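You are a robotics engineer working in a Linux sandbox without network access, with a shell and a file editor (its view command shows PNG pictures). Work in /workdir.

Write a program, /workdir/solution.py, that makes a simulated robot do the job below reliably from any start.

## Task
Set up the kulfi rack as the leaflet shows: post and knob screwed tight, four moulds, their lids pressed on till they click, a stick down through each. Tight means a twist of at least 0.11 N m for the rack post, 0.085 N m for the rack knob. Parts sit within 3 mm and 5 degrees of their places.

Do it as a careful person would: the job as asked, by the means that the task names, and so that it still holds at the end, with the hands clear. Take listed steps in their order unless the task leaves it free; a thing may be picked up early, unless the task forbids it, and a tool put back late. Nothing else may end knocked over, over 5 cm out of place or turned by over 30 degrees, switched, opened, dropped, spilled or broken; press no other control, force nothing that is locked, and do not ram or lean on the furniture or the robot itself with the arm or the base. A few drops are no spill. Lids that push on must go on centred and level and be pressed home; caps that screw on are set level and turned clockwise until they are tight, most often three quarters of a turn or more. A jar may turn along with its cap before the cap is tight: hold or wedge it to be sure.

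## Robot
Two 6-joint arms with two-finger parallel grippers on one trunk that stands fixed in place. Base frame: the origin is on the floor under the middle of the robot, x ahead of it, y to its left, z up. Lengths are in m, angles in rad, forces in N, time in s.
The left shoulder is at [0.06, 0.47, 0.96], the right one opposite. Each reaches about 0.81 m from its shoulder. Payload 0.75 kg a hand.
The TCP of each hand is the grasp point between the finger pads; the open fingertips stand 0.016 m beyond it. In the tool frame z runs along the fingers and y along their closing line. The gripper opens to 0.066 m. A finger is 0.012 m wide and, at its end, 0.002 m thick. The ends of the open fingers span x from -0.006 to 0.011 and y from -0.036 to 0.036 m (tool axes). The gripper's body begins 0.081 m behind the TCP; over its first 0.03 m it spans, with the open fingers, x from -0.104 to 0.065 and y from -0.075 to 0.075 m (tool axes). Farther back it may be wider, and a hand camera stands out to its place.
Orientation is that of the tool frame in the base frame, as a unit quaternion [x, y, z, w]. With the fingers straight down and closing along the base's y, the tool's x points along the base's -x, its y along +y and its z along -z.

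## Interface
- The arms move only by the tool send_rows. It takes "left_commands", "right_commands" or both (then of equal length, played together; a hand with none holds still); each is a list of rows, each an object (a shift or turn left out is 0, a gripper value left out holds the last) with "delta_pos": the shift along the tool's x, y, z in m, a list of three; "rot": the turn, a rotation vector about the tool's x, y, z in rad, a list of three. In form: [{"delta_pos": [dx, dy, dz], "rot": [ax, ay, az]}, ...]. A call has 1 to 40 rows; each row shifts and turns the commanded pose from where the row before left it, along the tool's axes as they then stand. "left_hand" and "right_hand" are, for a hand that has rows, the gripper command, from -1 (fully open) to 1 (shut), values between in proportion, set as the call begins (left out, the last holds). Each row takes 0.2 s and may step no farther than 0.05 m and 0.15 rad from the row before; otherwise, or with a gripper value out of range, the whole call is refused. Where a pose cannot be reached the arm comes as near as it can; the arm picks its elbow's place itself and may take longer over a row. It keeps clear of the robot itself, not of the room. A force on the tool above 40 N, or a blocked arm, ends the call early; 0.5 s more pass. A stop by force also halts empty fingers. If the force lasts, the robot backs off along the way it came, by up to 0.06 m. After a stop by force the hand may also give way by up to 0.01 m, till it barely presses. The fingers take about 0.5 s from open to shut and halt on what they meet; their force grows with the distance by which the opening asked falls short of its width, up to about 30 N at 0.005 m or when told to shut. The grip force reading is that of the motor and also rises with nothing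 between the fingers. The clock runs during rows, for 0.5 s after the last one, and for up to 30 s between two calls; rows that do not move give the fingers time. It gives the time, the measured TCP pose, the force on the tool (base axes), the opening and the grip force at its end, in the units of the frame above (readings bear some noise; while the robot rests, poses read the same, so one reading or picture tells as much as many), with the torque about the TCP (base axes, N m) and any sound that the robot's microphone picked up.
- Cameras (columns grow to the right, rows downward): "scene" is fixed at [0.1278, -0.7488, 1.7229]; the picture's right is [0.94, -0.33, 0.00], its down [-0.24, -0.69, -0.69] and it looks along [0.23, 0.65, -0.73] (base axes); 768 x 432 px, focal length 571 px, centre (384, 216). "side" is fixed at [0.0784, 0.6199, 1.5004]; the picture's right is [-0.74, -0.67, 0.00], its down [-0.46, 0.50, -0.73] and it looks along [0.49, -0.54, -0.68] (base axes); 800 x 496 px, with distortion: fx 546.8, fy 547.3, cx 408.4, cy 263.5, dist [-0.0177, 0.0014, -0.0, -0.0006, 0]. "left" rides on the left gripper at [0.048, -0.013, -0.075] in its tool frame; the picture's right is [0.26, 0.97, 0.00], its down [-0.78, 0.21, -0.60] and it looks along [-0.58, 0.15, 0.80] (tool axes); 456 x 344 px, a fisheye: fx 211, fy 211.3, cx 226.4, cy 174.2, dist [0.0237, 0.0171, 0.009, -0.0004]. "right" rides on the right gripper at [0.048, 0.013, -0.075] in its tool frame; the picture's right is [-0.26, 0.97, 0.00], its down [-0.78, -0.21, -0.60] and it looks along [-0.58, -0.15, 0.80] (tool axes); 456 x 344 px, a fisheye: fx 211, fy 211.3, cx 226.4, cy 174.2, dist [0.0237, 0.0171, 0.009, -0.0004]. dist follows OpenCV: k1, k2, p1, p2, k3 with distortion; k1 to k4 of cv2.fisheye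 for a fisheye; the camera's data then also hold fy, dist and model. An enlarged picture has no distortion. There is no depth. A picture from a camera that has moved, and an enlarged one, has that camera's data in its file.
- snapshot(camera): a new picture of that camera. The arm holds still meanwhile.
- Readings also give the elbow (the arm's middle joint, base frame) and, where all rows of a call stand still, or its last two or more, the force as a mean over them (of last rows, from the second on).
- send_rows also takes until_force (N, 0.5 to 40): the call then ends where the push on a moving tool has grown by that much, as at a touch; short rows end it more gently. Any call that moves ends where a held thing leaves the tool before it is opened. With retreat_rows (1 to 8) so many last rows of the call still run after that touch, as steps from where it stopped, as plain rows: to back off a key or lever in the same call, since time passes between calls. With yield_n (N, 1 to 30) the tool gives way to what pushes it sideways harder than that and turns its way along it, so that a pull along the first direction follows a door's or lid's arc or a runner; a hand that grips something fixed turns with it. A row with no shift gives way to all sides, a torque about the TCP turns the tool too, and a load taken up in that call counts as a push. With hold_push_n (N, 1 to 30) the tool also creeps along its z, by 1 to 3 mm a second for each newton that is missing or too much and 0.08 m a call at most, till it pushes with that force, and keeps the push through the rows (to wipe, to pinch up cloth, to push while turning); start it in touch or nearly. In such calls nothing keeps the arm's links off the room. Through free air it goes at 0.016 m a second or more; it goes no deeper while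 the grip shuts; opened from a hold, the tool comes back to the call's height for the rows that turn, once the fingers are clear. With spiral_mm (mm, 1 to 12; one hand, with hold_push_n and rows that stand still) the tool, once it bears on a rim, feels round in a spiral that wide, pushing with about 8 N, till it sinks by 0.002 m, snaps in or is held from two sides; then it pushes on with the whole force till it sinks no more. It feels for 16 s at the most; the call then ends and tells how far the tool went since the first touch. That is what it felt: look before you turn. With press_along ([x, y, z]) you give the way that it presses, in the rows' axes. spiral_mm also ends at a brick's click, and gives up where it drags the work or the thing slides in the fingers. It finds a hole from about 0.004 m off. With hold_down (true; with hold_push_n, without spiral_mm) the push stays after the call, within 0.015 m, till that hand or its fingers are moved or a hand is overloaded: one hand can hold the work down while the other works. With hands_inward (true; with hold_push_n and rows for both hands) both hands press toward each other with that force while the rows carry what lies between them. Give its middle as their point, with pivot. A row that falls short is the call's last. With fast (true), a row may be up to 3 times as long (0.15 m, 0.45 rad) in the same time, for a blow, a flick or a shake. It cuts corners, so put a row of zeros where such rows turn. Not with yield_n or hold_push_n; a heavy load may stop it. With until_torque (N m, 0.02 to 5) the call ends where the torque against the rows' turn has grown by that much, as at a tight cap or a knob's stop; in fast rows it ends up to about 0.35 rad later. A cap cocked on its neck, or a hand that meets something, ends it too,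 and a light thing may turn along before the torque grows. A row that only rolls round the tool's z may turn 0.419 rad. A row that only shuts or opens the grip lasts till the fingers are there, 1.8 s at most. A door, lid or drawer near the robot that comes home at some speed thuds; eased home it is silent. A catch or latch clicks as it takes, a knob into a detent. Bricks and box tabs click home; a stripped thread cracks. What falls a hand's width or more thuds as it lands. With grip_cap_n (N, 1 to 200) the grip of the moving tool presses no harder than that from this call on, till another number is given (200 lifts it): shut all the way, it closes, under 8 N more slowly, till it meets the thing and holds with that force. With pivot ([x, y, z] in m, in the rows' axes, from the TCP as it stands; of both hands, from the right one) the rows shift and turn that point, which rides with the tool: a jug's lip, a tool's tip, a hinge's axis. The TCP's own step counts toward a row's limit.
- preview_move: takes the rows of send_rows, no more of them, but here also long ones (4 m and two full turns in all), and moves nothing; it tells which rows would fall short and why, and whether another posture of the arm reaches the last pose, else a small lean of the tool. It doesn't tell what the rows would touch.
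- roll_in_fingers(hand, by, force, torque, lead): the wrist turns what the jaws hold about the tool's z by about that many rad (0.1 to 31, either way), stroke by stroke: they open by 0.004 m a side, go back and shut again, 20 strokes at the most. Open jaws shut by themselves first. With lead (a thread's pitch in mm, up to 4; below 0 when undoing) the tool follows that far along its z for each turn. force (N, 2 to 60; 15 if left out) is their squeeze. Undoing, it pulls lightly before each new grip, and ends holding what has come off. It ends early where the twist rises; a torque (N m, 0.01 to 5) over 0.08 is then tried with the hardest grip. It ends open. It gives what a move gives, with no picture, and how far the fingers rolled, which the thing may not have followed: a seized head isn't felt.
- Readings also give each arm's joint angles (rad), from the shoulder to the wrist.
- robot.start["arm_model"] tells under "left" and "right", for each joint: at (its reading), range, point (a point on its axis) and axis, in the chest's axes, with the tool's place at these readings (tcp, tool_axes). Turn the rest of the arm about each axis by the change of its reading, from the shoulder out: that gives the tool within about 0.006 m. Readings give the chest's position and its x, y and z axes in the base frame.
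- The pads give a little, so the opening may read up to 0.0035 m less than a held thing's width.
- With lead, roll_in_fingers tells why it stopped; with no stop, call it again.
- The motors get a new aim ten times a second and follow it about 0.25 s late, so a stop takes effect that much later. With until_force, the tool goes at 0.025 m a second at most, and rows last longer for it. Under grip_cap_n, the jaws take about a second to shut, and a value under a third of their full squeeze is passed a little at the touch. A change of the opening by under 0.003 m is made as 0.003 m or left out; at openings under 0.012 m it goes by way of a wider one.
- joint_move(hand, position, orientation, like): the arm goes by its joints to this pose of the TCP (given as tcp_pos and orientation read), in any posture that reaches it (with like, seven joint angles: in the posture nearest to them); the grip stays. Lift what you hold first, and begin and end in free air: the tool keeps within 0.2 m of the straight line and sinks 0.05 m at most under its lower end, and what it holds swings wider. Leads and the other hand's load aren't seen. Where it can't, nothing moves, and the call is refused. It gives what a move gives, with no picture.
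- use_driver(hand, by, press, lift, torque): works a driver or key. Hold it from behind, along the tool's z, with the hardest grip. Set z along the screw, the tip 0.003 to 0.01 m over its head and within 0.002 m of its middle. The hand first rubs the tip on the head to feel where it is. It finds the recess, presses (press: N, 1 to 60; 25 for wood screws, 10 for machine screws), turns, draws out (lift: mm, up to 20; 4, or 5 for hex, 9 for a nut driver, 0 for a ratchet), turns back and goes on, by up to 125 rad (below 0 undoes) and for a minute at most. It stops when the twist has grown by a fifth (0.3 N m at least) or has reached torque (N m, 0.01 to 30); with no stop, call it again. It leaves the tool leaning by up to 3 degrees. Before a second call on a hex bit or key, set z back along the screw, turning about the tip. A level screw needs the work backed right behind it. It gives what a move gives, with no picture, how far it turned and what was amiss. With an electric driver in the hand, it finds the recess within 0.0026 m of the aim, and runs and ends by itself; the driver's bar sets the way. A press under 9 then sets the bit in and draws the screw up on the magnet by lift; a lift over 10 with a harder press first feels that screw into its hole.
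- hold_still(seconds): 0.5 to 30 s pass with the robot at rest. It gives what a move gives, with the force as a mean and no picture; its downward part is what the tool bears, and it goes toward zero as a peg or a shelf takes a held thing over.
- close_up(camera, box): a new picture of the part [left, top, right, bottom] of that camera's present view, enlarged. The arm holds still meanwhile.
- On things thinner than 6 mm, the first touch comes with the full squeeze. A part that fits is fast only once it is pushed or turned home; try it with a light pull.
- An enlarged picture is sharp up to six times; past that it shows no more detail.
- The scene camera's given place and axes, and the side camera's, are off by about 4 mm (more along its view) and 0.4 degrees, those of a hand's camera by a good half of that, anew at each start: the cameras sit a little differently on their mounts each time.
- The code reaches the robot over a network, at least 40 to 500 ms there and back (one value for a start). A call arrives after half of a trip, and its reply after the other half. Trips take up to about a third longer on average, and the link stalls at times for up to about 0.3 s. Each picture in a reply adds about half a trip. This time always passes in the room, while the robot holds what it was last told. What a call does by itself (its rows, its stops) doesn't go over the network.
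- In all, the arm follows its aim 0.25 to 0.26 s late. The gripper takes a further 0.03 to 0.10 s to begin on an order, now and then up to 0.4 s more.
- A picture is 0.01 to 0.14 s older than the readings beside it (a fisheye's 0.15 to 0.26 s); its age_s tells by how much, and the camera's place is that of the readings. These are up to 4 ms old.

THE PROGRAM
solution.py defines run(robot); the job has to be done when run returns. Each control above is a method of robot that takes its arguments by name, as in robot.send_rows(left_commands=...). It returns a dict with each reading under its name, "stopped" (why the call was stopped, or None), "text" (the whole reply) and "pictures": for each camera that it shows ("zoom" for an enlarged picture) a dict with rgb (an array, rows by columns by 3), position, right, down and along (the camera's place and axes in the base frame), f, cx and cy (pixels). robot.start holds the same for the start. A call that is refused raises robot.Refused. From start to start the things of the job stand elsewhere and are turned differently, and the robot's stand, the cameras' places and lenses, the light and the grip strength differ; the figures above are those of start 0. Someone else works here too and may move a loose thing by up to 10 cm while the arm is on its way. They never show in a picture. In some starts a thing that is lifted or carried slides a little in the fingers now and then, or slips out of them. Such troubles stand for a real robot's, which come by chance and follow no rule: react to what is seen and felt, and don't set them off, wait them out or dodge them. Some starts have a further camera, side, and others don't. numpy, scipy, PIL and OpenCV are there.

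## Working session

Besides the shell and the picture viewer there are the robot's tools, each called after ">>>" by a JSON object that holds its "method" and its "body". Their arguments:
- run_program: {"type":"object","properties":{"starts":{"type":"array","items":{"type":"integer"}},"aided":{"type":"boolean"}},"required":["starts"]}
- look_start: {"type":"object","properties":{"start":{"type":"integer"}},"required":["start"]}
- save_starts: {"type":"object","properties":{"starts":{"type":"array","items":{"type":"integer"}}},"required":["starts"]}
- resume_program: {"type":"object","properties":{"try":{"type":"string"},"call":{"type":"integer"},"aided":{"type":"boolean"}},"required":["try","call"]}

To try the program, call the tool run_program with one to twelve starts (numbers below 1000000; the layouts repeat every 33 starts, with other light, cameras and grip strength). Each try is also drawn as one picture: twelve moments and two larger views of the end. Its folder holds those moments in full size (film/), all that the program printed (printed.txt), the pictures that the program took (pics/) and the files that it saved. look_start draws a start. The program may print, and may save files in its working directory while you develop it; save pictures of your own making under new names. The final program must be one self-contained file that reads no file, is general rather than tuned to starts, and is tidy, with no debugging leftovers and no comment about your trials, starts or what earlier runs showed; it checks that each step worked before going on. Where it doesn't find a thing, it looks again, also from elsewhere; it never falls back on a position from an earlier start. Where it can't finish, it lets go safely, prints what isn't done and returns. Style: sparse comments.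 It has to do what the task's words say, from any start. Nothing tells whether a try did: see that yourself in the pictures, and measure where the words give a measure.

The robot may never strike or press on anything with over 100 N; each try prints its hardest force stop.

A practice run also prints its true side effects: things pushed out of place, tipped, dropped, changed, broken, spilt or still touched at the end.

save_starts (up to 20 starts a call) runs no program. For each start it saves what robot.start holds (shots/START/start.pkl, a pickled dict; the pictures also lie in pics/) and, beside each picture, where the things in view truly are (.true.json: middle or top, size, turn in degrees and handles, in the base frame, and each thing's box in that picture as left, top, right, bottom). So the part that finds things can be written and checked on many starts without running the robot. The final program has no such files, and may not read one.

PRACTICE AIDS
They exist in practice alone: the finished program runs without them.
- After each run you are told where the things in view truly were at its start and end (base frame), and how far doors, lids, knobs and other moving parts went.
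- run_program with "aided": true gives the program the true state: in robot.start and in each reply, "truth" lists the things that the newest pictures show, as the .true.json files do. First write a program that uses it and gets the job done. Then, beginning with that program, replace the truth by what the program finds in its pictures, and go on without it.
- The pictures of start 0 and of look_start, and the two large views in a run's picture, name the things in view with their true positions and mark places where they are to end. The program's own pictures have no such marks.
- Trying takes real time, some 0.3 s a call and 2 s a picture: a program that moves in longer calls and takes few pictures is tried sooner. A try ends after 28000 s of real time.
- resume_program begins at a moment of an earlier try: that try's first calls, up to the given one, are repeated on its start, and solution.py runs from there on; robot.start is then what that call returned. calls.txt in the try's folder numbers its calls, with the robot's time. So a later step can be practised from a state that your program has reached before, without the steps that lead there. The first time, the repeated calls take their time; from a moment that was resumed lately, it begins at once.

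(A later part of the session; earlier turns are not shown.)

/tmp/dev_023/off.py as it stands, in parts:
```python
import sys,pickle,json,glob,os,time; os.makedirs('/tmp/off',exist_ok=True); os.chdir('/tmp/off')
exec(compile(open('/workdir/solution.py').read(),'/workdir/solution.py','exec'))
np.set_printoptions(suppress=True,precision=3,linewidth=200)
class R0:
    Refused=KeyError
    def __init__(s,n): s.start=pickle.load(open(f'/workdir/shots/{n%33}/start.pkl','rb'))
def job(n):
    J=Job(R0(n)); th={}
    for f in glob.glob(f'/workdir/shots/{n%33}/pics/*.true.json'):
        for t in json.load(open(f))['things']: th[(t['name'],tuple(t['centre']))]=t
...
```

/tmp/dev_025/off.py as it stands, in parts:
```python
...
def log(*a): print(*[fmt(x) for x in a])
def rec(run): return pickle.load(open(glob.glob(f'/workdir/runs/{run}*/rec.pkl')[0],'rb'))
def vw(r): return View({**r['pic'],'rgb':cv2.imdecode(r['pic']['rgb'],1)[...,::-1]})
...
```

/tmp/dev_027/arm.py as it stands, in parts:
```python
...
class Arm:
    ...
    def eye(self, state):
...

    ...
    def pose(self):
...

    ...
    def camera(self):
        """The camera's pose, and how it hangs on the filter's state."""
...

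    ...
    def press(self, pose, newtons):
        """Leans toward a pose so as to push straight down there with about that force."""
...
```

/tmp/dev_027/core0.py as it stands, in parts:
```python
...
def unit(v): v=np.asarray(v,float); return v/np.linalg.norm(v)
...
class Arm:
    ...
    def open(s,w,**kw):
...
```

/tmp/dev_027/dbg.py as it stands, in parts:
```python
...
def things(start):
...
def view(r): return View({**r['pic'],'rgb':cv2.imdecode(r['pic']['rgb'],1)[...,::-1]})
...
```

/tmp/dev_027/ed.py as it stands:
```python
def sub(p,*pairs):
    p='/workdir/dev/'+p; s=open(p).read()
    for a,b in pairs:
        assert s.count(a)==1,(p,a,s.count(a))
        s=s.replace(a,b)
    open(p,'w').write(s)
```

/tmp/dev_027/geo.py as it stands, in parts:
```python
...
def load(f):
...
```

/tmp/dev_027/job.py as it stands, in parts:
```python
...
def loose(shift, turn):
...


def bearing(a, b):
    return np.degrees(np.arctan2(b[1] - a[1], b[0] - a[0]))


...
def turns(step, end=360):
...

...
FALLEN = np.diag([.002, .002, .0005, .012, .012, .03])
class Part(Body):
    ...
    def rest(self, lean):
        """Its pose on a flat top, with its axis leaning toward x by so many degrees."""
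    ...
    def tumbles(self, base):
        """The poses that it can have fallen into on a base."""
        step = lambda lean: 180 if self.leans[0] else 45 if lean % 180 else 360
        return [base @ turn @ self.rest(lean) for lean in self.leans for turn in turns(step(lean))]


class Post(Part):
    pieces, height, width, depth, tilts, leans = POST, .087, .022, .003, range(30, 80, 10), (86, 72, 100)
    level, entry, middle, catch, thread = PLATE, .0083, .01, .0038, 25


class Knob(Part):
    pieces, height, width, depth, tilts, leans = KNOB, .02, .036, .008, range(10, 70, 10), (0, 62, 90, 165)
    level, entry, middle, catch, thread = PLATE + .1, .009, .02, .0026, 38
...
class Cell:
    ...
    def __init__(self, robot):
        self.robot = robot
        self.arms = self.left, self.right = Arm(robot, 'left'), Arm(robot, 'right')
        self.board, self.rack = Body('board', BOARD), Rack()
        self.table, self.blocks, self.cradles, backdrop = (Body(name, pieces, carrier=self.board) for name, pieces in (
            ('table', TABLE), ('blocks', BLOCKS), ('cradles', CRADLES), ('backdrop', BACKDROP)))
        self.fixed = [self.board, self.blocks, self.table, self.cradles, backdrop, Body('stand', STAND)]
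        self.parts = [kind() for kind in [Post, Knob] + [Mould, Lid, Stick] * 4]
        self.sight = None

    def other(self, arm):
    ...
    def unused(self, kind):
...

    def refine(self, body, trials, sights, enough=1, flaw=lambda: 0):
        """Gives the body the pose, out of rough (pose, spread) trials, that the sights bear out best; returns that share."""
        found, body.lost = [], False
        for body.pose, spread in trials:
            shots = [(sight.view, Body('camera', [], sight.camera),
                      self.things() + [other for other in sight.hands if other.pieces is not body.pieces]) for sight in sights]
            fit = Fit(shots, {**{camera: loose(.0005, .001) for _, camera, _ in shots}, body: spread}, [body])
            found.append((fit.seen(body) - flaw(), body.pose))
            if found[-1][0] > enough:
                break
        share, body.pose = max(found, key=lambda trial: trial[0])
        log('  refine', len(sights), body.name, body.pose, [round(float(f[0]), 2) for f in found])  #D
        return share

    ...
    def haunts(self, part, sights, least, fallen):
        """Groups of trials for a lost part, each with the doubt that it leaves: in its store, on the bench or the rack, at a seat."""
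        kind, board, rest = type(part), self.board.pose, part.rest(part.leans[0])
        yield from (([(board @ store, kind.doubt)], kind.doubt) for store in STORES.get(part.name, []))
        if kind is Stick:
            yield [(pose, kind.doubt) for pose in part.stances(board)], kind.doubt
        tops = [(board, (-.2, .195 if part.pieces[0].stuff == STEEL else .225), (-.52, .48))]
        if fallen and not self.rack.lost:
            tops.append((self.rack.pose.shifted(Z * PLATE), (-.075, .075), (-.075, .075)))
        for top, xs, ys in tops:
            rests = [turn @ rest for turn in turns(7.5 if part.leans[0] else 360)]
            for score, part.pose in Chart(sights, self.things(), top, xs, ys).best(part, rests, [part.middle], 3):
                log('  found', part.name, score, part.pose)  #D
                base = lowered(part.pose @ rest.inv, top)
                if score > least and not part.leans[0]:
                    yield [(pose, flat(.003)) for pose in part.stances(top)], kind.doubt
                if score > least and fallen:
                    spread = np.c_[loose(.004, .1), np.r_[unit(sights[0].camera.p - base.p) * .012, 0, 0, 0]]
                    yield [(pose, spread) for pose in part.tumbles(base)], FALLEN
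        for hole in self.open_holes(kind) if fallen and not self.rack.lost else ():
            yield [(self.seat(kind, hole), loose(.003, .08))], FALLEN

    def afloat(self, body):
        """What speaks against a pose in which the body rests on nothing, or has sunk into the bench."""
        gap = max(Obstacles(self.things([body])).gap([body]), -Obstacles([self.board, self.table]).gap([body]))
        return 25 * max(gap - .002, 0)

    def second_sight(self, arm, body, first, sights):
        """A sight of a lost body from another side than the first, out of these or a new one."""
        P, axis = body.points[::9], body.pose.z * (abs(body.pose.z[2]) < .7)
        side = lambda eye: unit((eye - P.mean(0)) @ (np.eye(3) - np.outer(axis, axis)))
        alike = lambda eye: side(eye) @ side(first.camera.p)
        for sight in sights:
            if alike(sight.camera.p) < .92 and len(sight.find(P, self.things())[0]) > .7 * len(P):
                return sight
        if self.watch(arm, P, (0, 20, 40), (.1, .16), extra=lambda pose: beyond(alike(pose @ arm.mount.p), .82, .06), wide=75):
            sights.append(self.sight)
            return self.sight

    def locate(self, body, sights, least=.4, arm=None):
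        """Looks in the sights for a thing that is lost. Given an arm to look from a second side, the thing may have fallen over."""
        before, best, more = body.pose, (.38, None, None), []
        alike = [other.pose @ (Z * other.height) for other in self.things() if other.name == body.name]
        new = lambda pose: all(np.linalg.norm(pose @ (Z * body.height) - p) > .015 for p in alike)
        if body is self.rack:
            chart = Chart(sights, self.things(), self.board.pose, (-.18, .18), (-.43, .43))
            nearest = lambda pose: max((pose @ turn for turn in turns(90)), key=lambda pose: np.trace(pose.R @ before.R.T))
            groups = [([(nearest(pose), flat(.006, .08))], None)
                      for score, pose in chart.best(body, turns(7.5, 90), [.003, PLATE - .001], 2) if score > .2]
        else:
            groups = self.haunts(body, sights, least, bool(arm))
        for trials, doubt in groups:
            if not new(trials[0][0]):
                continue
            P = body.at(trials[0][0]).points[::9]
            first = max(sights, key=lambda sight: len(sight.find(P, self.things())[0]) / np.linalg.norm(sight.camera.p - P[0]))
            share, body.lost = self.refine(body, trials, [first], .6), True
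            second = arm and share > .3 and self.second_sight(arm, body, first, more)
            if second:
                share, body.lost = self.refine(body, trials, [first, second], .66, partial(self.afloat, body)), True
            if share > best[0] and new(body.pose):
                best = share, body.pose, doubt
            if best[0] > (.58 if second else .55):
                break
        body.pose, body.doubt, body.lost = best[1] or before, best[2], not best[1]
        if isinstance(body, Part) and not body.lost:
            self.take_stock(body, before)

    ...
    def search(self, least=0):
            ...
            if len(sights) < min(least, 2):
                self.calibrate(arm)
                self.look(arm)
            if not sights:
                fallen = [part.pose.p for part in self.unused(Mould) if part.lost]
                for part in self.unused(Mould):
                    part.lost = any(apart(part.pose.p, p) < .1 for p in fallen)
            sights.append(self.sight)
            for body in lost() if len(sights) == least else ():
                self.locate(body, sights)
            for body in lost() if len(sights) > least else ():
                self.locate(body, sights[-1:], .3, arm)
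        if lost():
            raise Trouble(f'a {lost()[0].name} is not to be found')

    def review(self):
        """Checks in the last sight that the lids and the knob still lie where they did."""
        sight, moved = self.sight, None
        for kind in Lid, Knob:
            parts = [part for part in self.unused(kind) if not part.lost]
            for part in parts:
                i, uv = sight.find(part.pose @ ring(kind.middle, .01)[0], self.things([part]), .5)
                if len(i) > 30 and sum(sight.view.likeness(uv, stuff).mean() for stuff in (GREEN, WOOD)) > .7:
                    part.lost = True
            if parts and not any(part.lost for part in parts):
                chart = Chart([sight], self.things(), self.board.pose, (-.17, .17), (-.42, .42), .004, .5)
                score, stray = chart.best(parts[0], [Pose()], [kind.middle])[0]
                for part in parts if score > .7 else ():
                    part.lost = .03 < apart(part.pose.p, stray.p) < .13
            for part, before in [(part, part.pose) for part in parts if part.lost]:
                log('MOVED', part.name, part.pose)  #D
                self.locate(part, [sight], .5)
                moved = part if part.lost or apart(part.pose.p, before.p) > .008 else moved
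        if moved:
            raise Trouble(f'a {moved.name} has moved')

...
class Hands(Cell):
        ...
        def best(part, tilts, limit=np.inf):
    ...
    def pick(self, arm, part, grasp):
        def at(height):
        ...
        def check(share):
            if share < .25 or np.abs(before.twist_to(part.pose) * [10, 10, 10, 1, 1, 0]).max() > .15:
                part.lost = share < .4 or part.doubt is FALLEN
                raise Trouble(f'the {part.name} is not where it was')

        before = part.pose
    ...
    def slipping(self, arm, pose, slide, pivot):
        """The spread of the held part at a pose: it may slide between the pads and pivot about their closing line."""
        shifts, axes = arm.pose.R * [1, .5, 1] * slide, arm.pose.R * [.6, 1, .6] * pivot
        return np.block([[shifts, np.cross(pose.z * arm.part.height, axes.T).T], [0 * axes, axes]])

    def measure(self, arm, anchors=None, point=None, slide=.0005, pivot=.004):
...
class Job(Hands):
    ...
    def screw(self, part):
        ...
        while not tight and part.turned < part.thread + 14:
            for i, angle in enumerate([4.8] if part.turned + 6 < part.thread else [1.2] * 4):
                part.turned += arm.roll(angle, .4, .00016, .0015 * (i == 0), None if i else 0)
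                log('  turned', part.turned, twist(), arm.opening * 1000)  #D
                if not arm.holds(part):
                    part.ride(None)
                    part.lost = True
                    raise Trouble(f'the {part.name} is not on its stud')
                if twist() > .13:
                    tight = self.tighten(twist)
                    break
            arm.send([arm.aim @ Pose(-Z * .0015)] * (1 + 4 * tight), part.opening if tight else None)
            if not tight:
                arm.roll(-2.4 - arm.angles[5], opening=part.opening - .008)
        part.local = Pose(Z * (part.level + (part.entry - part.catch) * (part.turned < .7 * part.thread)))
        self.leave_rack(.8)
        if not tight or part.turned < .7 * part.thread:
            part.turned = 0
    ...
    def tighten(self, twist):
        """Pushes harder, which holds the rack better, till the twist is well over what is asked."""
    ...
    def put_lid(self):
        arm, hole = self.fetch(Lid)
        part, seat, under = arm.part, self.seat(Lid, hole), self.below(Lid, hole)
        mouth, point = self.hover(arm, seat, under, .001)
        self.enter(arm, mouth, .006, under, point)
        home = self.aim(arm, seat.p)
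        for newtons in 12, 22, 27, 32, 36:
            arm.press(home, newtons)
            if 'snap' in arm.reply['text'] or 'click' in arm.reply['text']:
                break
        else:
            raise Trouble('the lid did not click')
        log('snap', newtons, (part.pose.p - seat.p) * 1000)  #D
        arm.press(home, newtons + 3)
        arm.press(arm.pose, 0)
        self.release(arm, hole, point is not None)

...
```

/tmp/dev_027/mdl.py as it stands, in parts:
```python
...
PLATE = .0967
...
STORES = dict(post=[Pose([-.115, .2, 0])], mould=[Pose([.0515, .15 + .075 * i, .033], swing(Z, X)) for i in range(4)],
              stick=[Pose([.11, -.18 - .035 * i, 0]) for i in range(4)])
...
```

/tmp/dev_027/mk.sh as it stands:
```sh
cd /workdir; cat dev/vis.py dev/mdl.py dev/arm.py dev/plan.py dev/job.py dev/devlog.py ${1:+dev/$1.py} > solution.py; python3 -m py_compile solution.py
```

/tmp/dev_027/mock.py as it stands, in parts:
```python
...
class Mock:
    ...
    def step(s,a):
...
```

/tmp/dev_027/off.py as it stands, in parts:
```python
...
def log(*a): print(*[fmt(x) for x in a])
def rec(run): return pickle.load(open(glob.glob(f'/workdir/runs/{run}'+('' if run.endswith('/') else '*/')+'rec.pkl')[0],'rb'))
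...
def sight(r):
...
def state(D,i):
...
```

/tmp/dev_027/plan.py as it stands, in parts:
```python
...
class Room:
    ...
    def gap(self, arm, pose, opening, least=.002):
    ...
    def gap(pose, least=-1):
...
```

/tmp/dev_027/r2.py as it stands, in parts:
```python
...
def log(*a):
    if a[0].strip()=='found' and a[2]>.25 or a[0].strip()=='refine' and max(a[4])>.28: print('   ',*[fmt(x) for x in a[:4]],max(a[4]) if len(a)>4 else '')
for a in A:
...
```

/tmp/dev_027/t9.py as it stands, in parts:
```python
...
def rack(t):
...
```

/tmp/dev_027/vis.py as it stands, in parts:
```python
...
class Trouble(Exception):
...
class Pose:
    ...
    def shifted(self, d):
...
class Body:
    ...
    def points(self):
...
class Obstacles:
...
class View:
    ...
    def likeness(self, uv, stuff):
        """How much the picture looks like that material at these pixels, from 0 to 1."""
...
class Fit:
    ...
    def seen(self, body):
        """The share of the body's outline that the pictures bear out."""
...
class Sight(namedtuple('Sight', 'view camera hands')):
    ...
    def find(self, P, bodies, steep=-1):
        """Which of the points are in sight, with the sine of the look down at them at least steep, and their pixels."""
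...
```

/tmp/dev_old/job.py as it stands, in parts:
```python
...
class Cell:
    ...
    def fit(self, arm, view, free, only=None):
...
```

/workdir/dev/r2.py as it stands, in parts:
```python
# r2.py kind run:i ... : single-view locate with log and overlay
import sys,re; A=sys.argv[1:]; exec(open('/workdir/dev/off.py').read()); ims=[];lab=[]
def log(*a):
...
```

```bash
cd /workdir; for d in runs/027_* ; do awk -v d=${d##*start} '/^## (the|mould|lid|stick)/{s=$2" "$3} /^watch/{w=$2" "$3} /^over/{o=$2" "$3" "$4} /^enter/{e=e" | "$2" "$3" "$4} /^foot|^snap|did not go in/{ if(s~/stick/ && e!="") print d,s,"W",w,"over",o,e,($0~/TROUBLE/?"FAIL":""); e=""}' $d/log.txt; done | cut -c1-150
```

```text
1001 stick 1 W left 2 over [0.65 -0.04 2.34]  | [0.7 1.3 -11.6] 
1001 stick 2 W left 2.22 over [-0.84 0.05 4.25]  | [0.1 0.7 -12.5] 
1001 stick 3 W left 0.603 over [0.75 -1.28 2.15]  | [0.2 0.7 -17.5] 
1001 stick 4 W left 2.08 over [0.36 -0.6 1.85]  | [0.5 0.2 -13] 
1008 stick 1 W left 2.54 over [1.93 1.3 1.64]  | [2.83 2.6 -1.67] | [3.68 3.96 -0.67] FAIL
1008 stick 1 W left 2.04 over [0.388 -0.517 0.868]  | [2.09 3.4 -0.56] | [2.58 3.11 -1.21] FAIL
1008 stick 1 W left 0.876 over [0.8 1.47 3.06]  | [0.9 1.5 -10.6] 
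1008 stick 2 W left 0.041 over [-0.95 -0.7 -1.13]  | [3.7 -0.6 -14] | [3.5 -3.1 -10.7] FAIL
1008 stick 2 W left 0.106 over [1.25 1.32 3.68]  | [0.5 0.6 -14.2] 
1008 stick 3 W left 0.04 over [2 1.26 4.81]  | [2.3 6.6 -10.4] FAIL
1008 stick 3 W left 2 over [0 0.2 4.66]  | [1.2 5.2 -14.1] FAIL
1008 stick 3 W left 0.833 over [-0.16 1.13 4.42]  | [0.1 -0.6 -13.9] 
1008 stick 4 W left 2 over [0.7 0.2 3.47]  | [0 2.2 -13.2] 
1009 stick 1 W left 0.354 over [0.83 1.43 2.9]  | [3.41 3.94 -0.14] FAIL
1009 stick 1 W left 3.07 over [0.46 0.89 2.79]  | [0.2 0.7 -11.7] 
1009 stick 2 W left 0.246 over [0.253 0.256 0.951]  | [0.5 0.3 -13.1] 
1009 stick 3 W left 1.07 over [-0.22 -0.15 4.82]  | [0 0.7 -17.3] 
1009 stick 4 W left 2.15 over [0.45 0.28 3.41]  | [-0.5 0.4 -13.4] 
1011 stick 1 W right 2.44 over [0.38 1 1.97]  | [0.1 -0.8 -10.2] 
1011 stick 2 W left 2.17 over [0.5 1.52 4.59]  | [-0.2 -1.3 -14.6] 
1011 stick 3 W left 0.496 over [1.24 -0.3 3.82]  | [0 1.1 -14] 
1011 stick 4 W left 2.05 over [0.28 0.14 2.51]  | [-0.3 -0.1 -13.4] 
1012 stick 1 W left 2.18 over [0.15 0.85 4.35]  | [0.3 1 -13.1] 
1012 stick 2 W left 0.578 over [-0.2 -0.6 2.76]  | [-0.4 1.6 -14.3] 
1012 stick 3 W left 0.53 over [-0.77 0.17 2.9]  | [-0.2 0 -12.6] 
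1012 stick 4 W left 2.06 over [-0.49 -0.61 1.3]  | [-0.2 0.2 -10.9] 
1014 stick 1 W left 0.345 over [1.11 -1.15 4.23]  | [-1.9 3 -12.1] | [-1.9 2.6 -14.8] FAIL
1014 stick 1 W left 2 over [0.54 -0.96 1.53]  | [-0.5 0.1 -12.3] 
1014 stick 2 W left 2 over [0.08 -1.04 3.52]  | [-0.6 -0.6 -14.3] 
1014 stick 3 W left 2.24 over [0.41 1.52 5.74]  | [0.2 0.3 -11.6] 
1014 stick 4 W left 2.3 over [-0.36 0.87 2.93]  | [-0.4 0.4 -17] 
1015 stick 1 W left 2.69 over [0.12 -0.82 2.84]  | [0.1 1.5 -11.5] 
1015 stick 2 W left 2 over [0.29 -0.9 6.7]  | [4.45 6.35 1.89] FAIL
1015 stick 2 W left 2.51 over [0.84 1.42 5.39]  | [0 0.7 -11.2] 
1015 stick 3 W left 0 over [-1.92 -0.21 -2.14]  | [0.2 2.5 -12.6] 
1015 stick 4 W left 2.06 over [-1.11 -0.25 1.51]  | [0.6 0.1 -14.4] 
1016 stick 1 W left 0 over [1.33 -1.22 3.44]  | [-0.5 1.5 -12.3] 
1016 stick 2 W left 2.11 over [-0.89 -0.16 3.04]  | [-0.6 0.2 -14.1] 
1016 stick 3 W left 2.2 over [-0.25 1.42 3.72]  | [0.4 0.6 -13.2] 
1016 stick 4 W left 1.11 over [-1.61 0.18 1.04]  | [-0.2 -0.8 -13.5] 
1018 stick 1 W left 2.43 over [-0.34 1.3 4.55]  | [0.3 -0.2 -14.9] 
1018 stick 2 W left 0.513 over [-1.99 0.84 -2.92]  | [-0.1 -0.9 -16.1] 
1018 stick 3 W left 2.07 over [-0.25 0.9 2.59]  | [0 -0.5 -14] 
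1018 stick 4 W left 2.15 over [-0.15 0.98 4.65]  | [-0.5 0.3 -16.2] 
1020 stick 1 W left 2 over [1.52 1.24 0.49]  | [-0.5 0.4 -15] 
1020 stick 2 W left 2.42 over [-0.86 1 2.38]  | [0.5 0.3 -14.2] 
1020 stick 3 W left 1.51 over [0.34 -0.32 1.59]  | [-0.7 1 -15.7] 
1020 stick 4 W left 1.09 over [0.08 1.17 2.47]  | [0.5 0.7 -13.5] 
995 stick 1 W left 2.25 over [-1.57 0.66 3.29]  | [0.3 0.4 -14.8] 
995 stick 2 W left 2 over [1.63 0.56 5.88]  | [-0.4 -0.2 -12.4] 
995 stick 3 W left 0.383 over [1.16 0.93 3.52]  | [-0.8 2.4 -16.4] | [-1.2 0.7 -18.7] 
995 stick 4 W left 2.05 over [-1.21 -0.33 2.19]  | [0.2 0.4 -12.9] 
996 stick 1 W right 2.11 over [0.23 -0.55 4.23]  | [0 0.5 -16.2] 
996 stick 2 W left 2.2 over [-0.44 0.94 1.97]  | [0.2 0.6 -14.1] 
996 stick 3 W left 0.52 over [0.53 0.39 4.16]  | [-0.4 0 -13.4] 
996 stick 4 W left 2.07 over [0.49 1.38 3.66]  | [-0.3 -0.4 -14.2] 
```

```bash
cd /workdir; export OMP_NUM_THREADS=1; (python3 dev/r1.py 025_start1 post,stick > /tmp/r1a.txt 2>&1 & python3 dev/r1.py '025_start[4-8]' post,stick > /tmp/r1b.txt 2>&1; wait); cat /tmp/r1a.txt /tmp/r1b.txt | cut -c1-150
```

```text
_start1 20 post true ((0.376, 0.132, 0.766), 108) err [ 5. 18. -9.] lean 86 F  3s
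_start1 181 stick true ((0.588, -0.365, 0.784), 90) LOST  1s
_start1 218 stick true ((0.588, -0.365, 0.784), 90) err [ 28. -57. -27.] lean 91 F  1s
start13 24 post true ((0.356, 0.021, 0.765), 107) err [ 273. -240.   -6.] lean 88 F  2s
start13 214 stick true ((0.642, -0.329, 0.744), 90) err [ 27. -33.  -9.] lean 91 F  2s
start13 233 stick true ((0.625, -0.405, 0.744), 90) err [-6. -4.  6.] lean 91 F  1s
start14 21 post true ((0.219, 0.121, 0.752), 86) err [ -7. -10.  -4.] lean 103 F  1s
tart144 13 post true ((0.329, 0.061, 0.01), 86) LOST  1s
start16 13 post true ((0.31, 0.213, 0.752), 87) err [ 6.  2. -0.] lean 86 F 2nd 3s
start17 194 stick true ((0.52, -0.234, 0.744), 90) err [7. 6. 0.] lean 89 F 2nd 2s
start17 251 stick true ((0.479, -0.27, 0.809), 0) err [3. 7. 0.] lean 2   0s
_start4 187 stick true ((0.456, -0.226, 0.765), 108) err [ 37. -14.   1.] lean 95 F  1s
_start4 218 stick true ((0.456, -0.227, 0.765), 108) err [  73. -101.   44.] lean 1   0s
start53 13 post true ((0.254, 0.18, 0.796), 0) err [ 129. -325.   54.] lean 103 F  1s
start62 196 stick true ((0.494, -0.19, 0.747), 88) err [ -4. -15.  24.] lean 96 F  1s
start62 222 stick true ((0.494, -0.19, 0.747), 88) err [  28. -135.   62.] lean 3   0s
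start62 277 stick true ((0.484, -0.206, 0.744), 90) err [ -8. 568. -10.] lean 88 F  1s
_start7 184 stick true ((0.579, -0.3, 0.809), 0) err [ 30.  12. -58.] lean 90 F  1s
_start7 224 stick true ((0.421, -0.099, 0.827), 3) err [ 153. -257.  -18.] lean 3   0s
_start7 227 stick true ((0.421, -0.099, 0.827), 3) err [ 155. -294.  -17.] lean 1   0s
_start7 230 stick true ((0.421, -0.099, 0.827), 3) err [ 153. -296.  -18.] lean 3   0s
_start7 271 stick true ((0.418, -0.1, 0.827), 3) err [ 192. -188.  -79.] lean 88 F  1s
_start8 20 post true ((0.363, 0.179, 0.765), 107) err [58. 34. -7.] lean 75 F  2s
```

```bash
cd /workdir; cat > dev/v1.py <<'EOF'
import sys; A=sys.argv[1:]; exec(open('/workdir/dev/off.py').read()); log=lambda *a:None
for d in sorted(glob.glob('/workdir/runs/027_*')):
    D=pickle.load(open(d+'/rec.pkl','rb')); R=D['rec']; L=open(d+'/log.txt').read().split('## bringing')[0]
    import re; idx=[int(x) for x in re.findall(r'^pic (\d+)',L,re.M)]; idx=[i for i in idx if i+2 not in idx or i>5]
    J=state(D,idx[-1]); S=[sight(R[i]) for i in idx]; out=[]
    for p in J.parts:
        if p.name in STORES and not p.lost:
            b=p.pose; P=p.points[::9]; p.lost=True
            first=max(S,key=lambda s:len(s.find(P,J.things())[0])/np.linalg.norm(s.camera.p-P[0]))
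            sh=J.refine(p,[(b,type(p).doubt)],[first]); out.append(f'{p.name[0]}{sh:.2f}/{np.linalg.norm(p.pose.p-b.p)*1000:.0f}'); p.pose=b
    print(d[-5:],idx,*out)
EOF
python3 dev/v1.py
```

```text
t1001 [2, 6, 7, 8, 9, 10] p0.61/1 m0.66/0 s0.41/1 m0.56/0 s0.73/1 m0.47/0 s0.61/1 m0.45/1 s0.44/1
t1008 [2, 6, 7, 8, 9, 10] p0.60/2 m0.66/1 s0.45/1 m0.54/0 s0.77/1 m0.44/1 s0.72/0 m0.51/0 s0.66/1
t1009 [2, 6, 7] p0.00/0 m0.52/0 s0.46/0 m0.51/0 s0.49/1 m0.00/0 s0.65/1 m0.00/0 s0.57/1
t1011 [2, 6, 7] p0.00/0 m0.69/0 s0.58/1 m0.52/1 s0.75/1 m0.00/0 s0.68/1 m0.00/0 s0.60/1
t1012 [2, 6, 7] p0.48/1 m0.37/2 s0.52/0 m0.32/1 s0.75/0 m0.34/1 s0.75/0 m0.46/1 s0.63/0
t1014 [2, 6, 7] p0.00/0 m0.61/0 s0.50/1 m0.49/0 s0.73/0 m0.00/0 s0.70/1 m0.00/0 s0.71/1
t1015 [2, 6, 7] p0.65/1 m0.69/0 s0.45/1 m0.50/0 s0.74/0 m0.60/1 s0.73/0 m0.43/0 s0.59/0
t1016 [2, 6, 7] p0.00/0 m0.65/1 s0.63/1 m0.57/0 s0.72/1 m0.00/0 s0.65/1 m0.00/0 s0.66/1
t1018 [2, 6, 7, 8, 9, 10, 11, 12] p0.58/0 m0.55/1 s0.81/1 m0.46/1 s0.76/0 m0.48/2 s0.72/0 m0.57/2 s0.55/1
t1020 [2, 6, 7] p0.51/4 m0.42/1 s0.64/1 m0.33/2 s0.77/0 m0.30/3 s0.67/0 m0.36/2 s0.62/0
rt995 [2, 6, 7] p0.30/1 m0.55/1 s0.71/1 m0.48/0 s0.70/0 m0.42/1 s0.67/0 m0.57/1 s0.00/0
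rt996 [2, 6, 7, 8, 9, 10] p0.59/1 m0.65/0 s0.76/1 m0.59/1 s0.63/0 m0.00/0 s0.58/1 m0.00/0 s0.59/1
```

```bash
cd /workdir; cat > /tmp/e.py <<'EOF'
exec(open('/workdir/dev/ed.py').read())
sub('job.py',
("""            P = body.at(trials[0][0]).points[::9]
            first = max(sights, key=lambda sight: len(sight.find(P, self.things())[0]) / np.linalg.norm(sight.camera.p - P[0]))
            share, body.lost = self.refine(body, trials, [first], .6), True
            second = arm and share > .3 and self.second_sight(arm, body, first, more)
            if second:
                share, body.lost = self.refine(body, trials, [first, second], .66, partial(self.afloat, body)), True
            if share > best[0] and new(body.pose):
""","""            first = self.clearest(body.at(trials[0][0]), sights)
            share, body.lost = self.refine(body, trials, [first], .6), True
            second = arm and share > .3 and self.second_sight(arm, body, first, more)
            if second:
                share, body.lost = self.refine(body, trials, [first, second], .66, partial(self.afloat, body)), True
            share -= .1 * sum(Obstacles([body]).gap([decoy], .01) < .01 for decoy in self.decoys if decoy.name == body.name)
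            if share > best[0] and new(body.pose):
"""),
("""    def second_sight(self, arm, body, first, sights):""",
"""    def clearest(self, body, sights):
        P = body.points[::9]
        return max(sights, key=lambda sight: len(sight.find(P, self.things([body]))[0]) / np.linalg.norm(sight.camera.p - P[0]))

    def second_sight(self, arm, body, first, sights):"""),
("        self.sight = None\n","        self.sight, self.decoys = None, []\n"),
("""            for body in lost() if len(sights) == least else ():
                self.locate(body, sights)
""","""            for part in self.unused((Post, Mould, Stick)) if len(sights) == least else ():
                part.lost = self.refine(part, [(part.pose, part.doubt)], [self.clearest(part, sights)]) < .22
            for body in lost() if len(sights) == least else ():
                self.locate(body, sights)
"""),
("""                part.lost = share < .4 or part.doubt is FALLEN
""","""                part.lost = share < .4 or part.doubt is FALLEN
                self.decoys += [part.at(before)] * (part.doubt is FALLEN)
"""),
("""            part.lost = True
            raise Trouble(f'the fingers missed the {part.name}')""","""            part.lost = True
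            self.decoys += [part.at(part.pose)] * (part.doubt is FALLEN)
            raise Trouble(f'the fingers missed the {part.name}')"""),
("""                    yield [(pose, spread) for pose in part.tumbles(base)], FALLEN
""","""                    trials = [self.in_line(part, pose, sights[0].camera.p) for pose in part.tumbles(base)]
                    yield [(pose, spread) for pose in trials], FALLEN
"""),
("""        if fallen and not self.rack.lost:
            tops.append((self.rack.pose.shifted(Z * PLATE), (-.075, .075), (-.075, .075)))
""","""        if fallen and not self.rack.lost:
            tops.append((self.rack.pose.shifted(Z * PLATE), (-.075, .075), (-.075, .075)))
        if fallen and kind is Stick:
            tops.append((board @ Pose([.11, -.2325, .04]), (-.04, .04), (-.09, .09)))
"""),
("""    def afloat(self, body):""","""    def in_line(self, part, pose, eye):
        \"\"\"The pose, shifted level so that the eye sees the part's middle where it sees it now.\"\"\"
        now, then = part.points.mean(0), part.at(pose).points.mean(0)
        return pose.shifted((now + (eye - now) * (then - now)[2] / (eye - now)[2] - then) * [1, 1, 0])

    def afloat(self, body):"""),
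("(86, 72, 100)","(86, 72, 104)"),
("""                if twist() > .13:
                    tight = self.tighten(twist)""","""                if twist() > .13:
                    tight = twist() > .28 or self.tighten(twist)"""),
("        arm.press(arm.pose, 0)\n","        arm.press(arm.pose, -1.5)\n"),
)
EOF
python3 /tmp/e.py; sh dev/mk.sh; sed -i 's/; idx=\[i for i in idx if i+2 not in idx or i>5\]//' dev/v1.py; python3 dev/v1.py; python3 dev/r2.py post:025_start13:24 post:025_start8:20 post:025_start1:20 stick:025_start1:181 stick:025_start4:187 stick:025_start62:196 | cut -c1-150
```

```text
t1001 [0, 2, 3, 5, 6, 7, 8, 9, 10] p0.61/1 m0.66/0 s0.41/1 m0.54/0 s0.73/1 m0.55/1 s0.61/1 m0.53/1 s0.44/1
t1008 [0, 2, 3, 5, 6, 7, 8, 9, 10] p0.61/0 m0.66/1 s0.45/1 m0.46/1 s0.77/1 m0.54/1 s0.72/0 m0.41/2 s0.66/1
t1009 [0, 2, 3, 5, 6, 7] p0.43/0 m0.52/0 s0.46/0 m0.51/0 s0.49/1 m0.38/1 s0.64/1 m0.42/1 s0.55/1
t1011 [0, 2, 3, 5, 6, 7] p0.59/0 m0.69/0 s0.58/1 m0.58/1 s0.69/1 m0.57/0 s0.67/1 m0.53/1 s0.60/1
t1012 [0, 2, 3, 5, 6, 7] p0.49/1 m0.37/2 s0.52/0 m0.36/1 s0.75/0 m0.37/1 s0.74/0 m0.46/1 s0.60/0
t1014 [0, 2, 3, 5, 6, 7] p0.60/0 m0.61/0 s0.50/1 m0.43/1 s0.73/0 m0.53/2 s0.72/1 m0.58/1 s0.71/1
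t1015 [0, 2, 3, 5, 6, 7] p0.61/1 m0.69/0 s0.45/1 m0.60/1 s0.74/0 m0.52/1 s0.73/0 m0.50/3 s0.59/0
t1016 [0, 2, 3, 5, 6, 7] p0.64/1 m0.65/1 s0.63/1 m0.57/0 s0.73/1 m0.48/1 s0.68/1 m0.56/2 s0.61/0
t1018 [0, 2, 3, 5, 6, 7, 8, 9, 10, 11, 12] p0.55/0 m0.54/1 s0.81/1 m0.47/1 s0.76/0 m0.49/1 s0.72/0 m0.56/2 s0.55/1
t1020 [0, 2, 3, 5, 6, 7] p0.46/4 m0.46/1 s0.64/1 m0.34/1 s0.77/0 m0.32/2 s0.67/0 m0.39/1 s0.62/0
rt995 [0, 2, 3, 5, 6, 7] p0.30/1 m0.58/0 s0.71/0 m0.46/0 s0.70/0 m0.43/0 s0.67/0 m0.58/1 s0.00/0
rt996 [0, 2, 3, 5, 6, 7, 8, 9, 10] p0.65/0 m0.65/0 s0.76/1 m0.51/1 s0.63/0 m0.49/1 s0.58/1 m0.55/1 s0.59/1
post:025_start13:24
      found post 0.643 <[367.0 65.1 748.5] z[-0.13 -0.989 0.07]> 
      refine 1 post <[364.4 65.6 730.4] z[-0.109 -0.95 0.291]> 0.47
      found post 0.457 <[361.0 23.1 748.5] z[-0.13 -0.989 0.07]> 
      refine 1 post <[344.1 -89.8 757.3] z[0.062 0.922 0.381]> 0.38
      found post 0.399 <[634.1 -165.8 748.5] z[-0.13 -0.989 0.07]> 
      refine 1 post <[637.1 -165.7 756.8] z[-0.153 -0.988 0.038]> 0.62
post:025_start8:20
      found post 0.684 <[313.3 186.5 748.5] z[0.998 0.002 0.07]> 
      refine 1 post <[315.7 190.3 765.9] z[0.965 -0.07 -0.254]> 0.33
      found post 0.418 <[470.9 228.9 748.5] z[-0.863 -0.501 0.07]> 
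      refine 1 post <[467.7 230.3 754.4] z[-0.875 -0.473 0.103]> 0.36
      found post 0.388 <[379.2 186.7 748.5] z[-0.998 -0.002 0.07]> 
      refine 1 post <[383.8 185.9 752.7] z[-0.996 0.061 0.072]> 0.35
post:025_start1:20
      found post 0.558 <[390.6 159.0 748.5] z[-0.381 -0.922 0.07]> 
      refine 1 post <[390.5 153.3 729.0] z[-0.375 -0.905 0.202]> 0.44
      found post 0.536 <[364.3 101.3 748.5] z[0.381 0.922 0.07]> 
      refine 1 post <[367.2 98.3 752.9] z[0.257 0.964 0.073]> 0.45
      found post 0.535 <[532.5 -21.7 748.5] z[0.989 -0.13 0.07]> 
      found post 0.565 <[467.9 -187.5 844.0] z[-0.698 0.712 0.07]> 
      refine 1 post <[461.9 -187.3 843.1] z[-0.653 0.755 0.059]> 0.32
      found post 0.565 <[420.3 -44.3 844.3] z[-0.141 -0.988 0.066]> 
      refine 1 post <[397.4 -133.1 849.1] z[0.196 0.938 0.287]> 0.38
      found post 0.552 <[349.6 -186.3 843.6] z[0.712 0.698 0.074]> 
      refine 1 post <[351.7 -204.4 827.9] z[0.708 0.684 0.174]> 0.42
stick:025_start1:181
      found stick 0.264 <[720.4 -373.1 744.5] z[-0.966 0.258 -0.0]> 
      found stick 0.786 <[556.3 -420.8 784.5] z[-0.001 1.0 0.0]> 
      refine 1 stick <[533.6 -414.8 849.4] z[-0.195 0.805 0.56]> 0.58
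stick:025_start4:187
      found stick 0.605 <[563.9 -246.6 744.5] z[-0.991 0.131 -0.0]> 
      refine 1 stick <[559.2 -250.7 759.6] z[-0.983 0.16 0.088]> 0.69
stick:025_start62:196
      found stick 0.448 <[551.2 -238.3 744.5] z[-0.791 0.612 -0.0]> 
      refine 1 stick <[546.1 -241.8 764.7] z[-0.828 0.552 0.099]> 0.6
```

View /tmp/a.png

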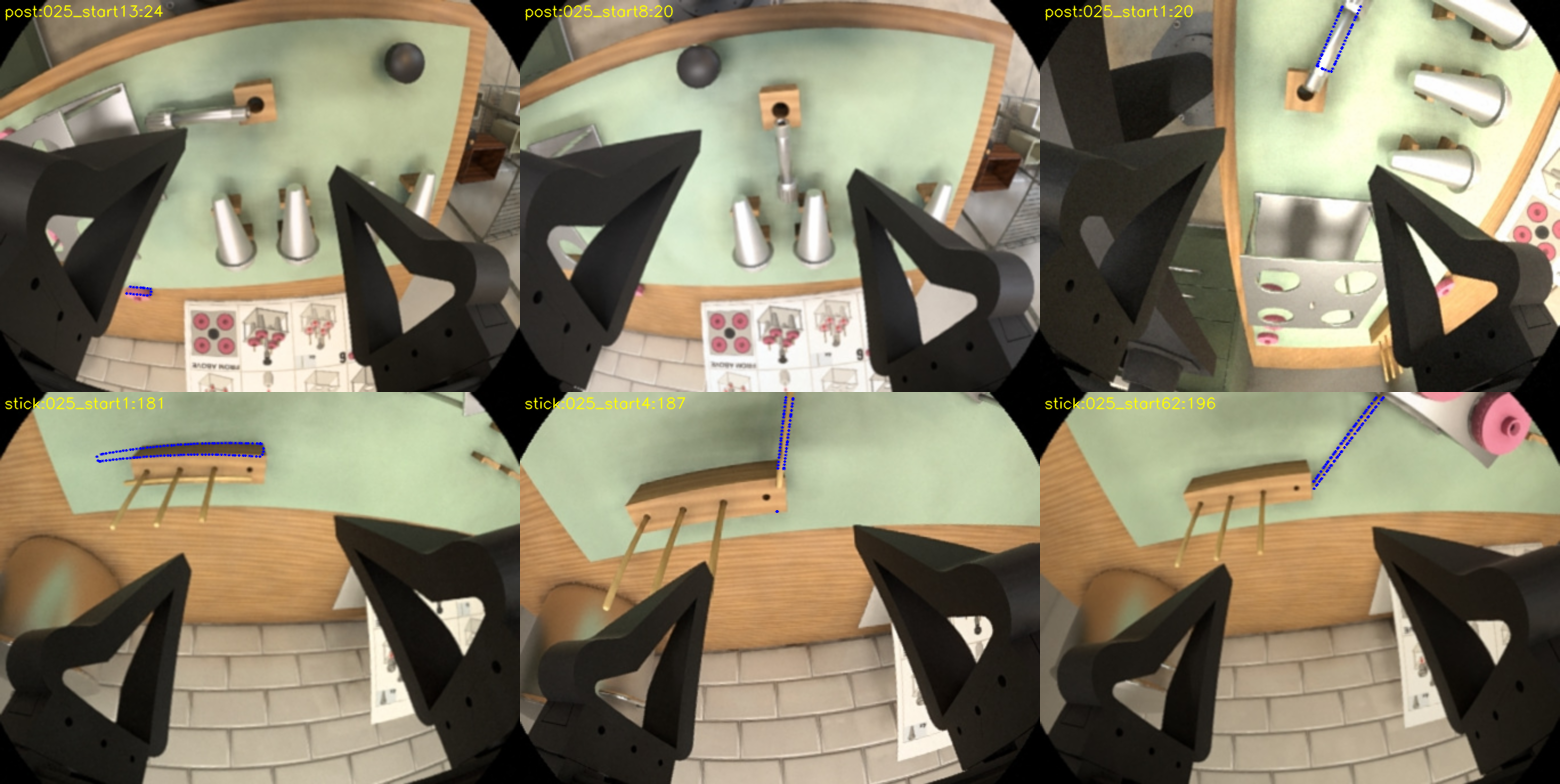

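```bash
cd /workdir; cat > /tmp/e.py <<'EOF'
exec(open('/workdir/dev/ed.py').read())
sub('job.py',
("""                    spread = np.c_[loose(.004, .1), np.r_[unit(sights[0].camera.p - base.p) * .012, 0, 0, 0]]
                    trials = [self.in_line(part, pose, sights[0].camera.p) for pose in part.tumbles(base)]
                    yield [(pose, spread) for pose in trials], FALLEN
""","""                    yield [part.in_line(pose, sights[0].camera.p) for pose in part.tumbles(base)], FALLEN
"""),
("""    def in_line(self, part, pose, eye):
        \"\"\"The pose, shifted level so that the eye sees the part's middle where it sees it now.\"\"\"
        now, then = part.points.mean(0), part.at(pose).points.mean(0)
        return pose.shifted((now + (eye - now) * (then - now)[2] / (eye - now)[2] - then) * [1, 1, 0])

    def afloat(self, body):
        \"\"\"What speaks against a pose in which the body rests on nothing, or has sunk into the bench.\"\"\"
        gap = max(Obstacles(self.things([body])).gap([body]), -Obstacles([self.board, self.table]).gap([body]))
        return 25 * max(gap - .002, 0)
""","""    def flaw(self, part, sights):
        \"\"\"What speaks against a part's pose: wrong colours there and, with two sights, that it floats or has sunk in.\"\"\"
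        others, P = self.things([part]), part.pose @ (part.at(Pose()).points[::5] * [.4, .4, 1])
        like = [sight.view.likeness(uv, part.pieces[0].stuff).sum() / (.7 * len(uv) + .3 * len(P))
                for sight in sights for uv in sight.find(P, others)[1:]]
        gap = max(Obstacles(others).gap([part]), -Obstacles([self.board, self.table]).gap([part]))
        part.like = like  #D
        return .4 * (.6 - np.mean(like)) + (25 if sights[1:] else 3) * max(gap - .002, 0)
"""),
("""            share, body.lost = self.refine(body, trials, [first], .6), True
            second = arm and share > .3 and self.second_sight(arm, body, first, more)
            if second:
                share, body.lost = self.refine(body, trials, [first, second], .66, partial(self.afloat, body)), True
""","""            flaw = self.flaw if arm and body is not self.rack else None
            share, body.lost = self.refine(body, trials, [first], .65, flaw), True
            second = arm and share > .3 and self.second_sight(arm, body, first, more)
            if second:
                share, body.lost = self.refine(body, trials, [first, second], .72, flaw), True
"""),
("enough=1, flaw=lambda: 0):","enough=1, flaw=None):"),
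("found.append((fit.seen(body) - flaw(), body.pose))","found.append((fit.seen(body) - (flaw(body, sights) if flaw else 0), body.pose))"),
("""        return [base @ turn @ self.rest(lean) for lean in self.leans for turn in turns(step(lean))]
""","""        return [base @ turn @ self.rest(lean) for lean in self.leans for turn in turns(step(lean))]

    def in_line(self, pose, eye):
        \"\"\"A trial (pose, spread) with that pose's height and turn, in which an eye sees the part's middle where it is now.\"\"\"
        now, then = self.points.mean(0), self.at(pose).points.mean(0)
        way = unit(eye - now)
        shifts = .003 * np.eye(3) + .008 * np.outer(way, way) + .003 * np.outer(pose.z, pose.z)
        axes = .1 * np.eye(3) - .06 * np.outer(way, way) * bool(self.leans[0])
        return pose.shifted(now + way * (then - now)[2] / way[2] - then), pivoting(shifts, axes, then - pose.p)
"""),
("""def bearing(a, b):""","""def pivoting(shifts, axes, pivot):
    \"\"\"The spread of a thing that shifts along some columns, and turns about others at a pivot away from its origin.\"\"\"
    return np.block([[shifts, np.cross(pivot, axes.T).T], [0 * axes, axes]])


def bearing(a, b):"""),
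("""        shifts, axes = arm.pose.R * [1, .5, 1] * slide, arm.pose.R * [.6, 1, .6] * pivot
        return np.block([[shifts, np.cross(pose.z * arm.part.height, axes.T).T], [0 * axes, axes]])
""","""        return pivoting(arm.pose.R * [1, .5, 1] * slide, arm.pose.R * [.6, 1, .6] * pivot, pose.z * arm.part.height)
"""),
("""        log('  refine', len(sights), body.name, body.pose, [round(float(f[0]), 2) for f in found])  #D
""","""        log('  refine', len(sights), body.name, body.pose, [round(float(f[0]), 2) for f in found], *([flaw(body, sights), body.like] if flaw else []))  #D
"""),
)
EOF
python3 /tmp/e.py; sh dev/mk.sh; sed -i "s/max(a\[4\]) if len(a)>4 else '')/max(a[4]) if len(a)>4 else '',*[fmt(x) for x in a[5:]])/" dev/r2.py; python3 dev/r2.py post:025_start13:24 post:025_start8:20 post:025_start1:20 stick:025_start1:181 stick:025_start13:214 stick:025_start62:277 post:025_start14:21 post:025_start16:13 stick:025_start17:194 | cut -c1-150
```

```text
post:025_start13:24
      found post 0.643 <[367.0 65.1 748.5] z[-0.13 -0.989 0.07]> 
      refine 1 post <[360.6 65.7 774.0] z[-0.056 -0.966 -0.252]> 0.54 -0.0815 (0.814)
      found post 0.457 <[361.0 23.1 748.5] z[-0.13 -0.989 0.07]> 
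      refine 1 post <[344.7 -104.7 778.5] z[0.113 0.959 -0.258]> 0.39 0.0333 (0.517)
      found post 0.399 <[634.1 -165.8 748.5] z[-0.13 -0.989 0.07]> 
      refine 1 post <[638.7 -166.4 756.4] z[-0.17 -0.985 0.016]> 0.41 0.224 (0.041)
post:025_start8:20
      found post 0.684 <[313.3 186.5 748.5] z[0.998 0.002 0.07]> 
      refine 1 post <[313.0 190.1 740.4] z[0.996 -0.059 0.067]> 0.42 -0.0678 (0.799)
      found post 0.418 <[470.9 228.9 748.5] z[-0.863 -0.501 0.07]> 
      refine 1 post <[468.5 231.2 772.1] z[-0.863 -0.484 -0.147]> 0.32 0.0536 (0.466)
      found post 0.388 <[379.2 186.7 748.5] z[-0.998 -0.002 0.07]> 
      refine 1 post <[382.8 188.1 767.8] z[-0.977 0.013 -0.213]> 0.31 0.0374 (0.536)
post:025_start1:20
      found post 0.558 <[390.6 159.0 748.5] z[-0.381 -0.922 0.07]> 
      refine 1 post <[386.6 162.3 747.6] z[-0.325 -0.896 0.304]> 0.4 -0.0206 (0.651)
      found post 0.536 <[364.3 101.3 748.5] z[0.381 0.922 0.07]> 
      refine 1 post <[364.7 100.2 754.8] z[0.296 0.912 0.284]> 0.44 -0.0191 (0.651)
      found post 0.535 <[532.5 -21.7 748.5] z[0.989 -0.13 0.07]> 
      found post 0.565 <[467.9 -187.5 844.0] z[-0.698 0.712 0.07]> 
      refine 1 post <[461.1 -187.0 843.4] z[-0.641 0.765 0.071]> 0.38 -0.0683 (0.771)
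      found post 0.565 <[420.3 -44.3 844.3] z[-0.141 -0.988 0.066]> 
      refine 1 post <[430.4 -45.8 858.9] z[-0.272 -0.954 -0.128]> 0.44 -0.108 (0.869)
      found post 0.552 <[349.6 -186.3 843.6] z[0.712 0.698 0.074]> 
      refine 1 post <[350.5 -198.3 826.3] z[0.711 0.669 0.219]> 0.47 -0.0191 (0.648)
stick:025_start1:181
      found stick 0.264 <[720.4 -373.1 744.5] z[-0.966 0.258 -0.0]> 
      found stick 0.786 <[556.3 -420.8 784.5] z[-0.001 1.0 0.0]> 
      refine 1 stick <[546.4 -289.8 816.3] z[0.108 -0.952 -0.285]> 0.61 -0.0983 (0.846)
stick:025_start13:214
      found stick 0.41 <[683.8 -378.1 744.5] z[-0.707 0.707 0.0]> 
      refine 1 stick <[679.4 -381.4 742.6] z[-0.656 0.753 0.044]> 0.36 0.0599 (0.45)
      found stick 0.407 <[716.8 -411.1 744.5] z[-0.707 0.707 0.0]> 
      refine 1 stick <[707.6 -409.8 729.4] z[-0.7 0.656 0.281]> 0.39 0.0562 (0.467)
      found stick 0.57 <[555.0 -425.4 784.5] z[-0.0 1.0 0.0]> 
      refine 1 stick <[558.2 -290.4 781.4] z[0.017 -1.0 -0.022]> 0.47 -0.0376 (0.694)
      found stick 0.408 <[552.0 -248.4 784.5] z[0.0 -1.0 -0.0]> 
      found stick 0.368 <[552.1 -488.4 784.5] z[-0.0 1.0 0.0]> 
stick:025_start62:277
      found stick 0.392 <[402.3 367.3 744.5] z[1.0 -0.004 0.0]> 
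      refine 1 stick <[403.2 359.6 729.4] z[0.961 0.126 0.244]> 0.54 0.11 (0.331)
      found stick 0.339 <[444.3 367.1 744.5] z[1.0 -0.004 0.0]> 
      refine 1 stick <[597.2 361.3 734.3] z[-1.0 -0.003 -0.013]> 0.44 0.117 (0.308)
      found stick 0.338 <[182.5 146.1 744.5] z[1.0 -0.004 0.0]> 
post:025_start14:21
      found post 0.536 <[255.8 154.1 748.5] z[-0.704 -0.707 0.07]> 
      refine 1 post <[255.3 156.2 745.7] z[-0.697 -0.717 0.033]> 0.66 -0.0391 (0.721)
post:025_start16:13
      found post 0.704 <[314.9 164.3 748.5] z[-0.001 0.998 0.07]> 
      refine 1 post <[316.8 161.1 746.4] z[-0.017 0.996 0.088]> 0.54 -0.0948 (0.838)
      found post 0.437 <[315.9 220.8 748.5] z[-0.129 -0.989 0.07]> 
      found post 0.391 <[311.9 206.3 748.5] z[-0.001 0.998 0.07]> 
      refine 1 post <[309.2 331.1 726.3] z[0.051 -0.942 0.33]> 0.34 -0.0257 (0.723)
stick:025_start17:194
      found stick 0.403 <[516.5 -294.9 744.5] z[0.132 0.991 0.0]> 
      refine 1 stick <[535.5 -166.0 738.8] z[-0.173 -0.942 0.288]> 0.49 0.055 (0.489)
      found stick 0.296 <[522.6 -252.9 744.5] z[0.132 0.991 0.0]> 
      found stick 0.347 <[507.5 -310.4 784.5] z[0.132 0.991 0.0]> 
      refine 1 stick <[523.1 -177.4 787.8] z[-0.094 -0.996 0.0]> 0.43 0.0989 (0.402)
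      found stick 0.347 <[513.6 -265.4 784.5] z[0.132 0.991 0.0]> 
```

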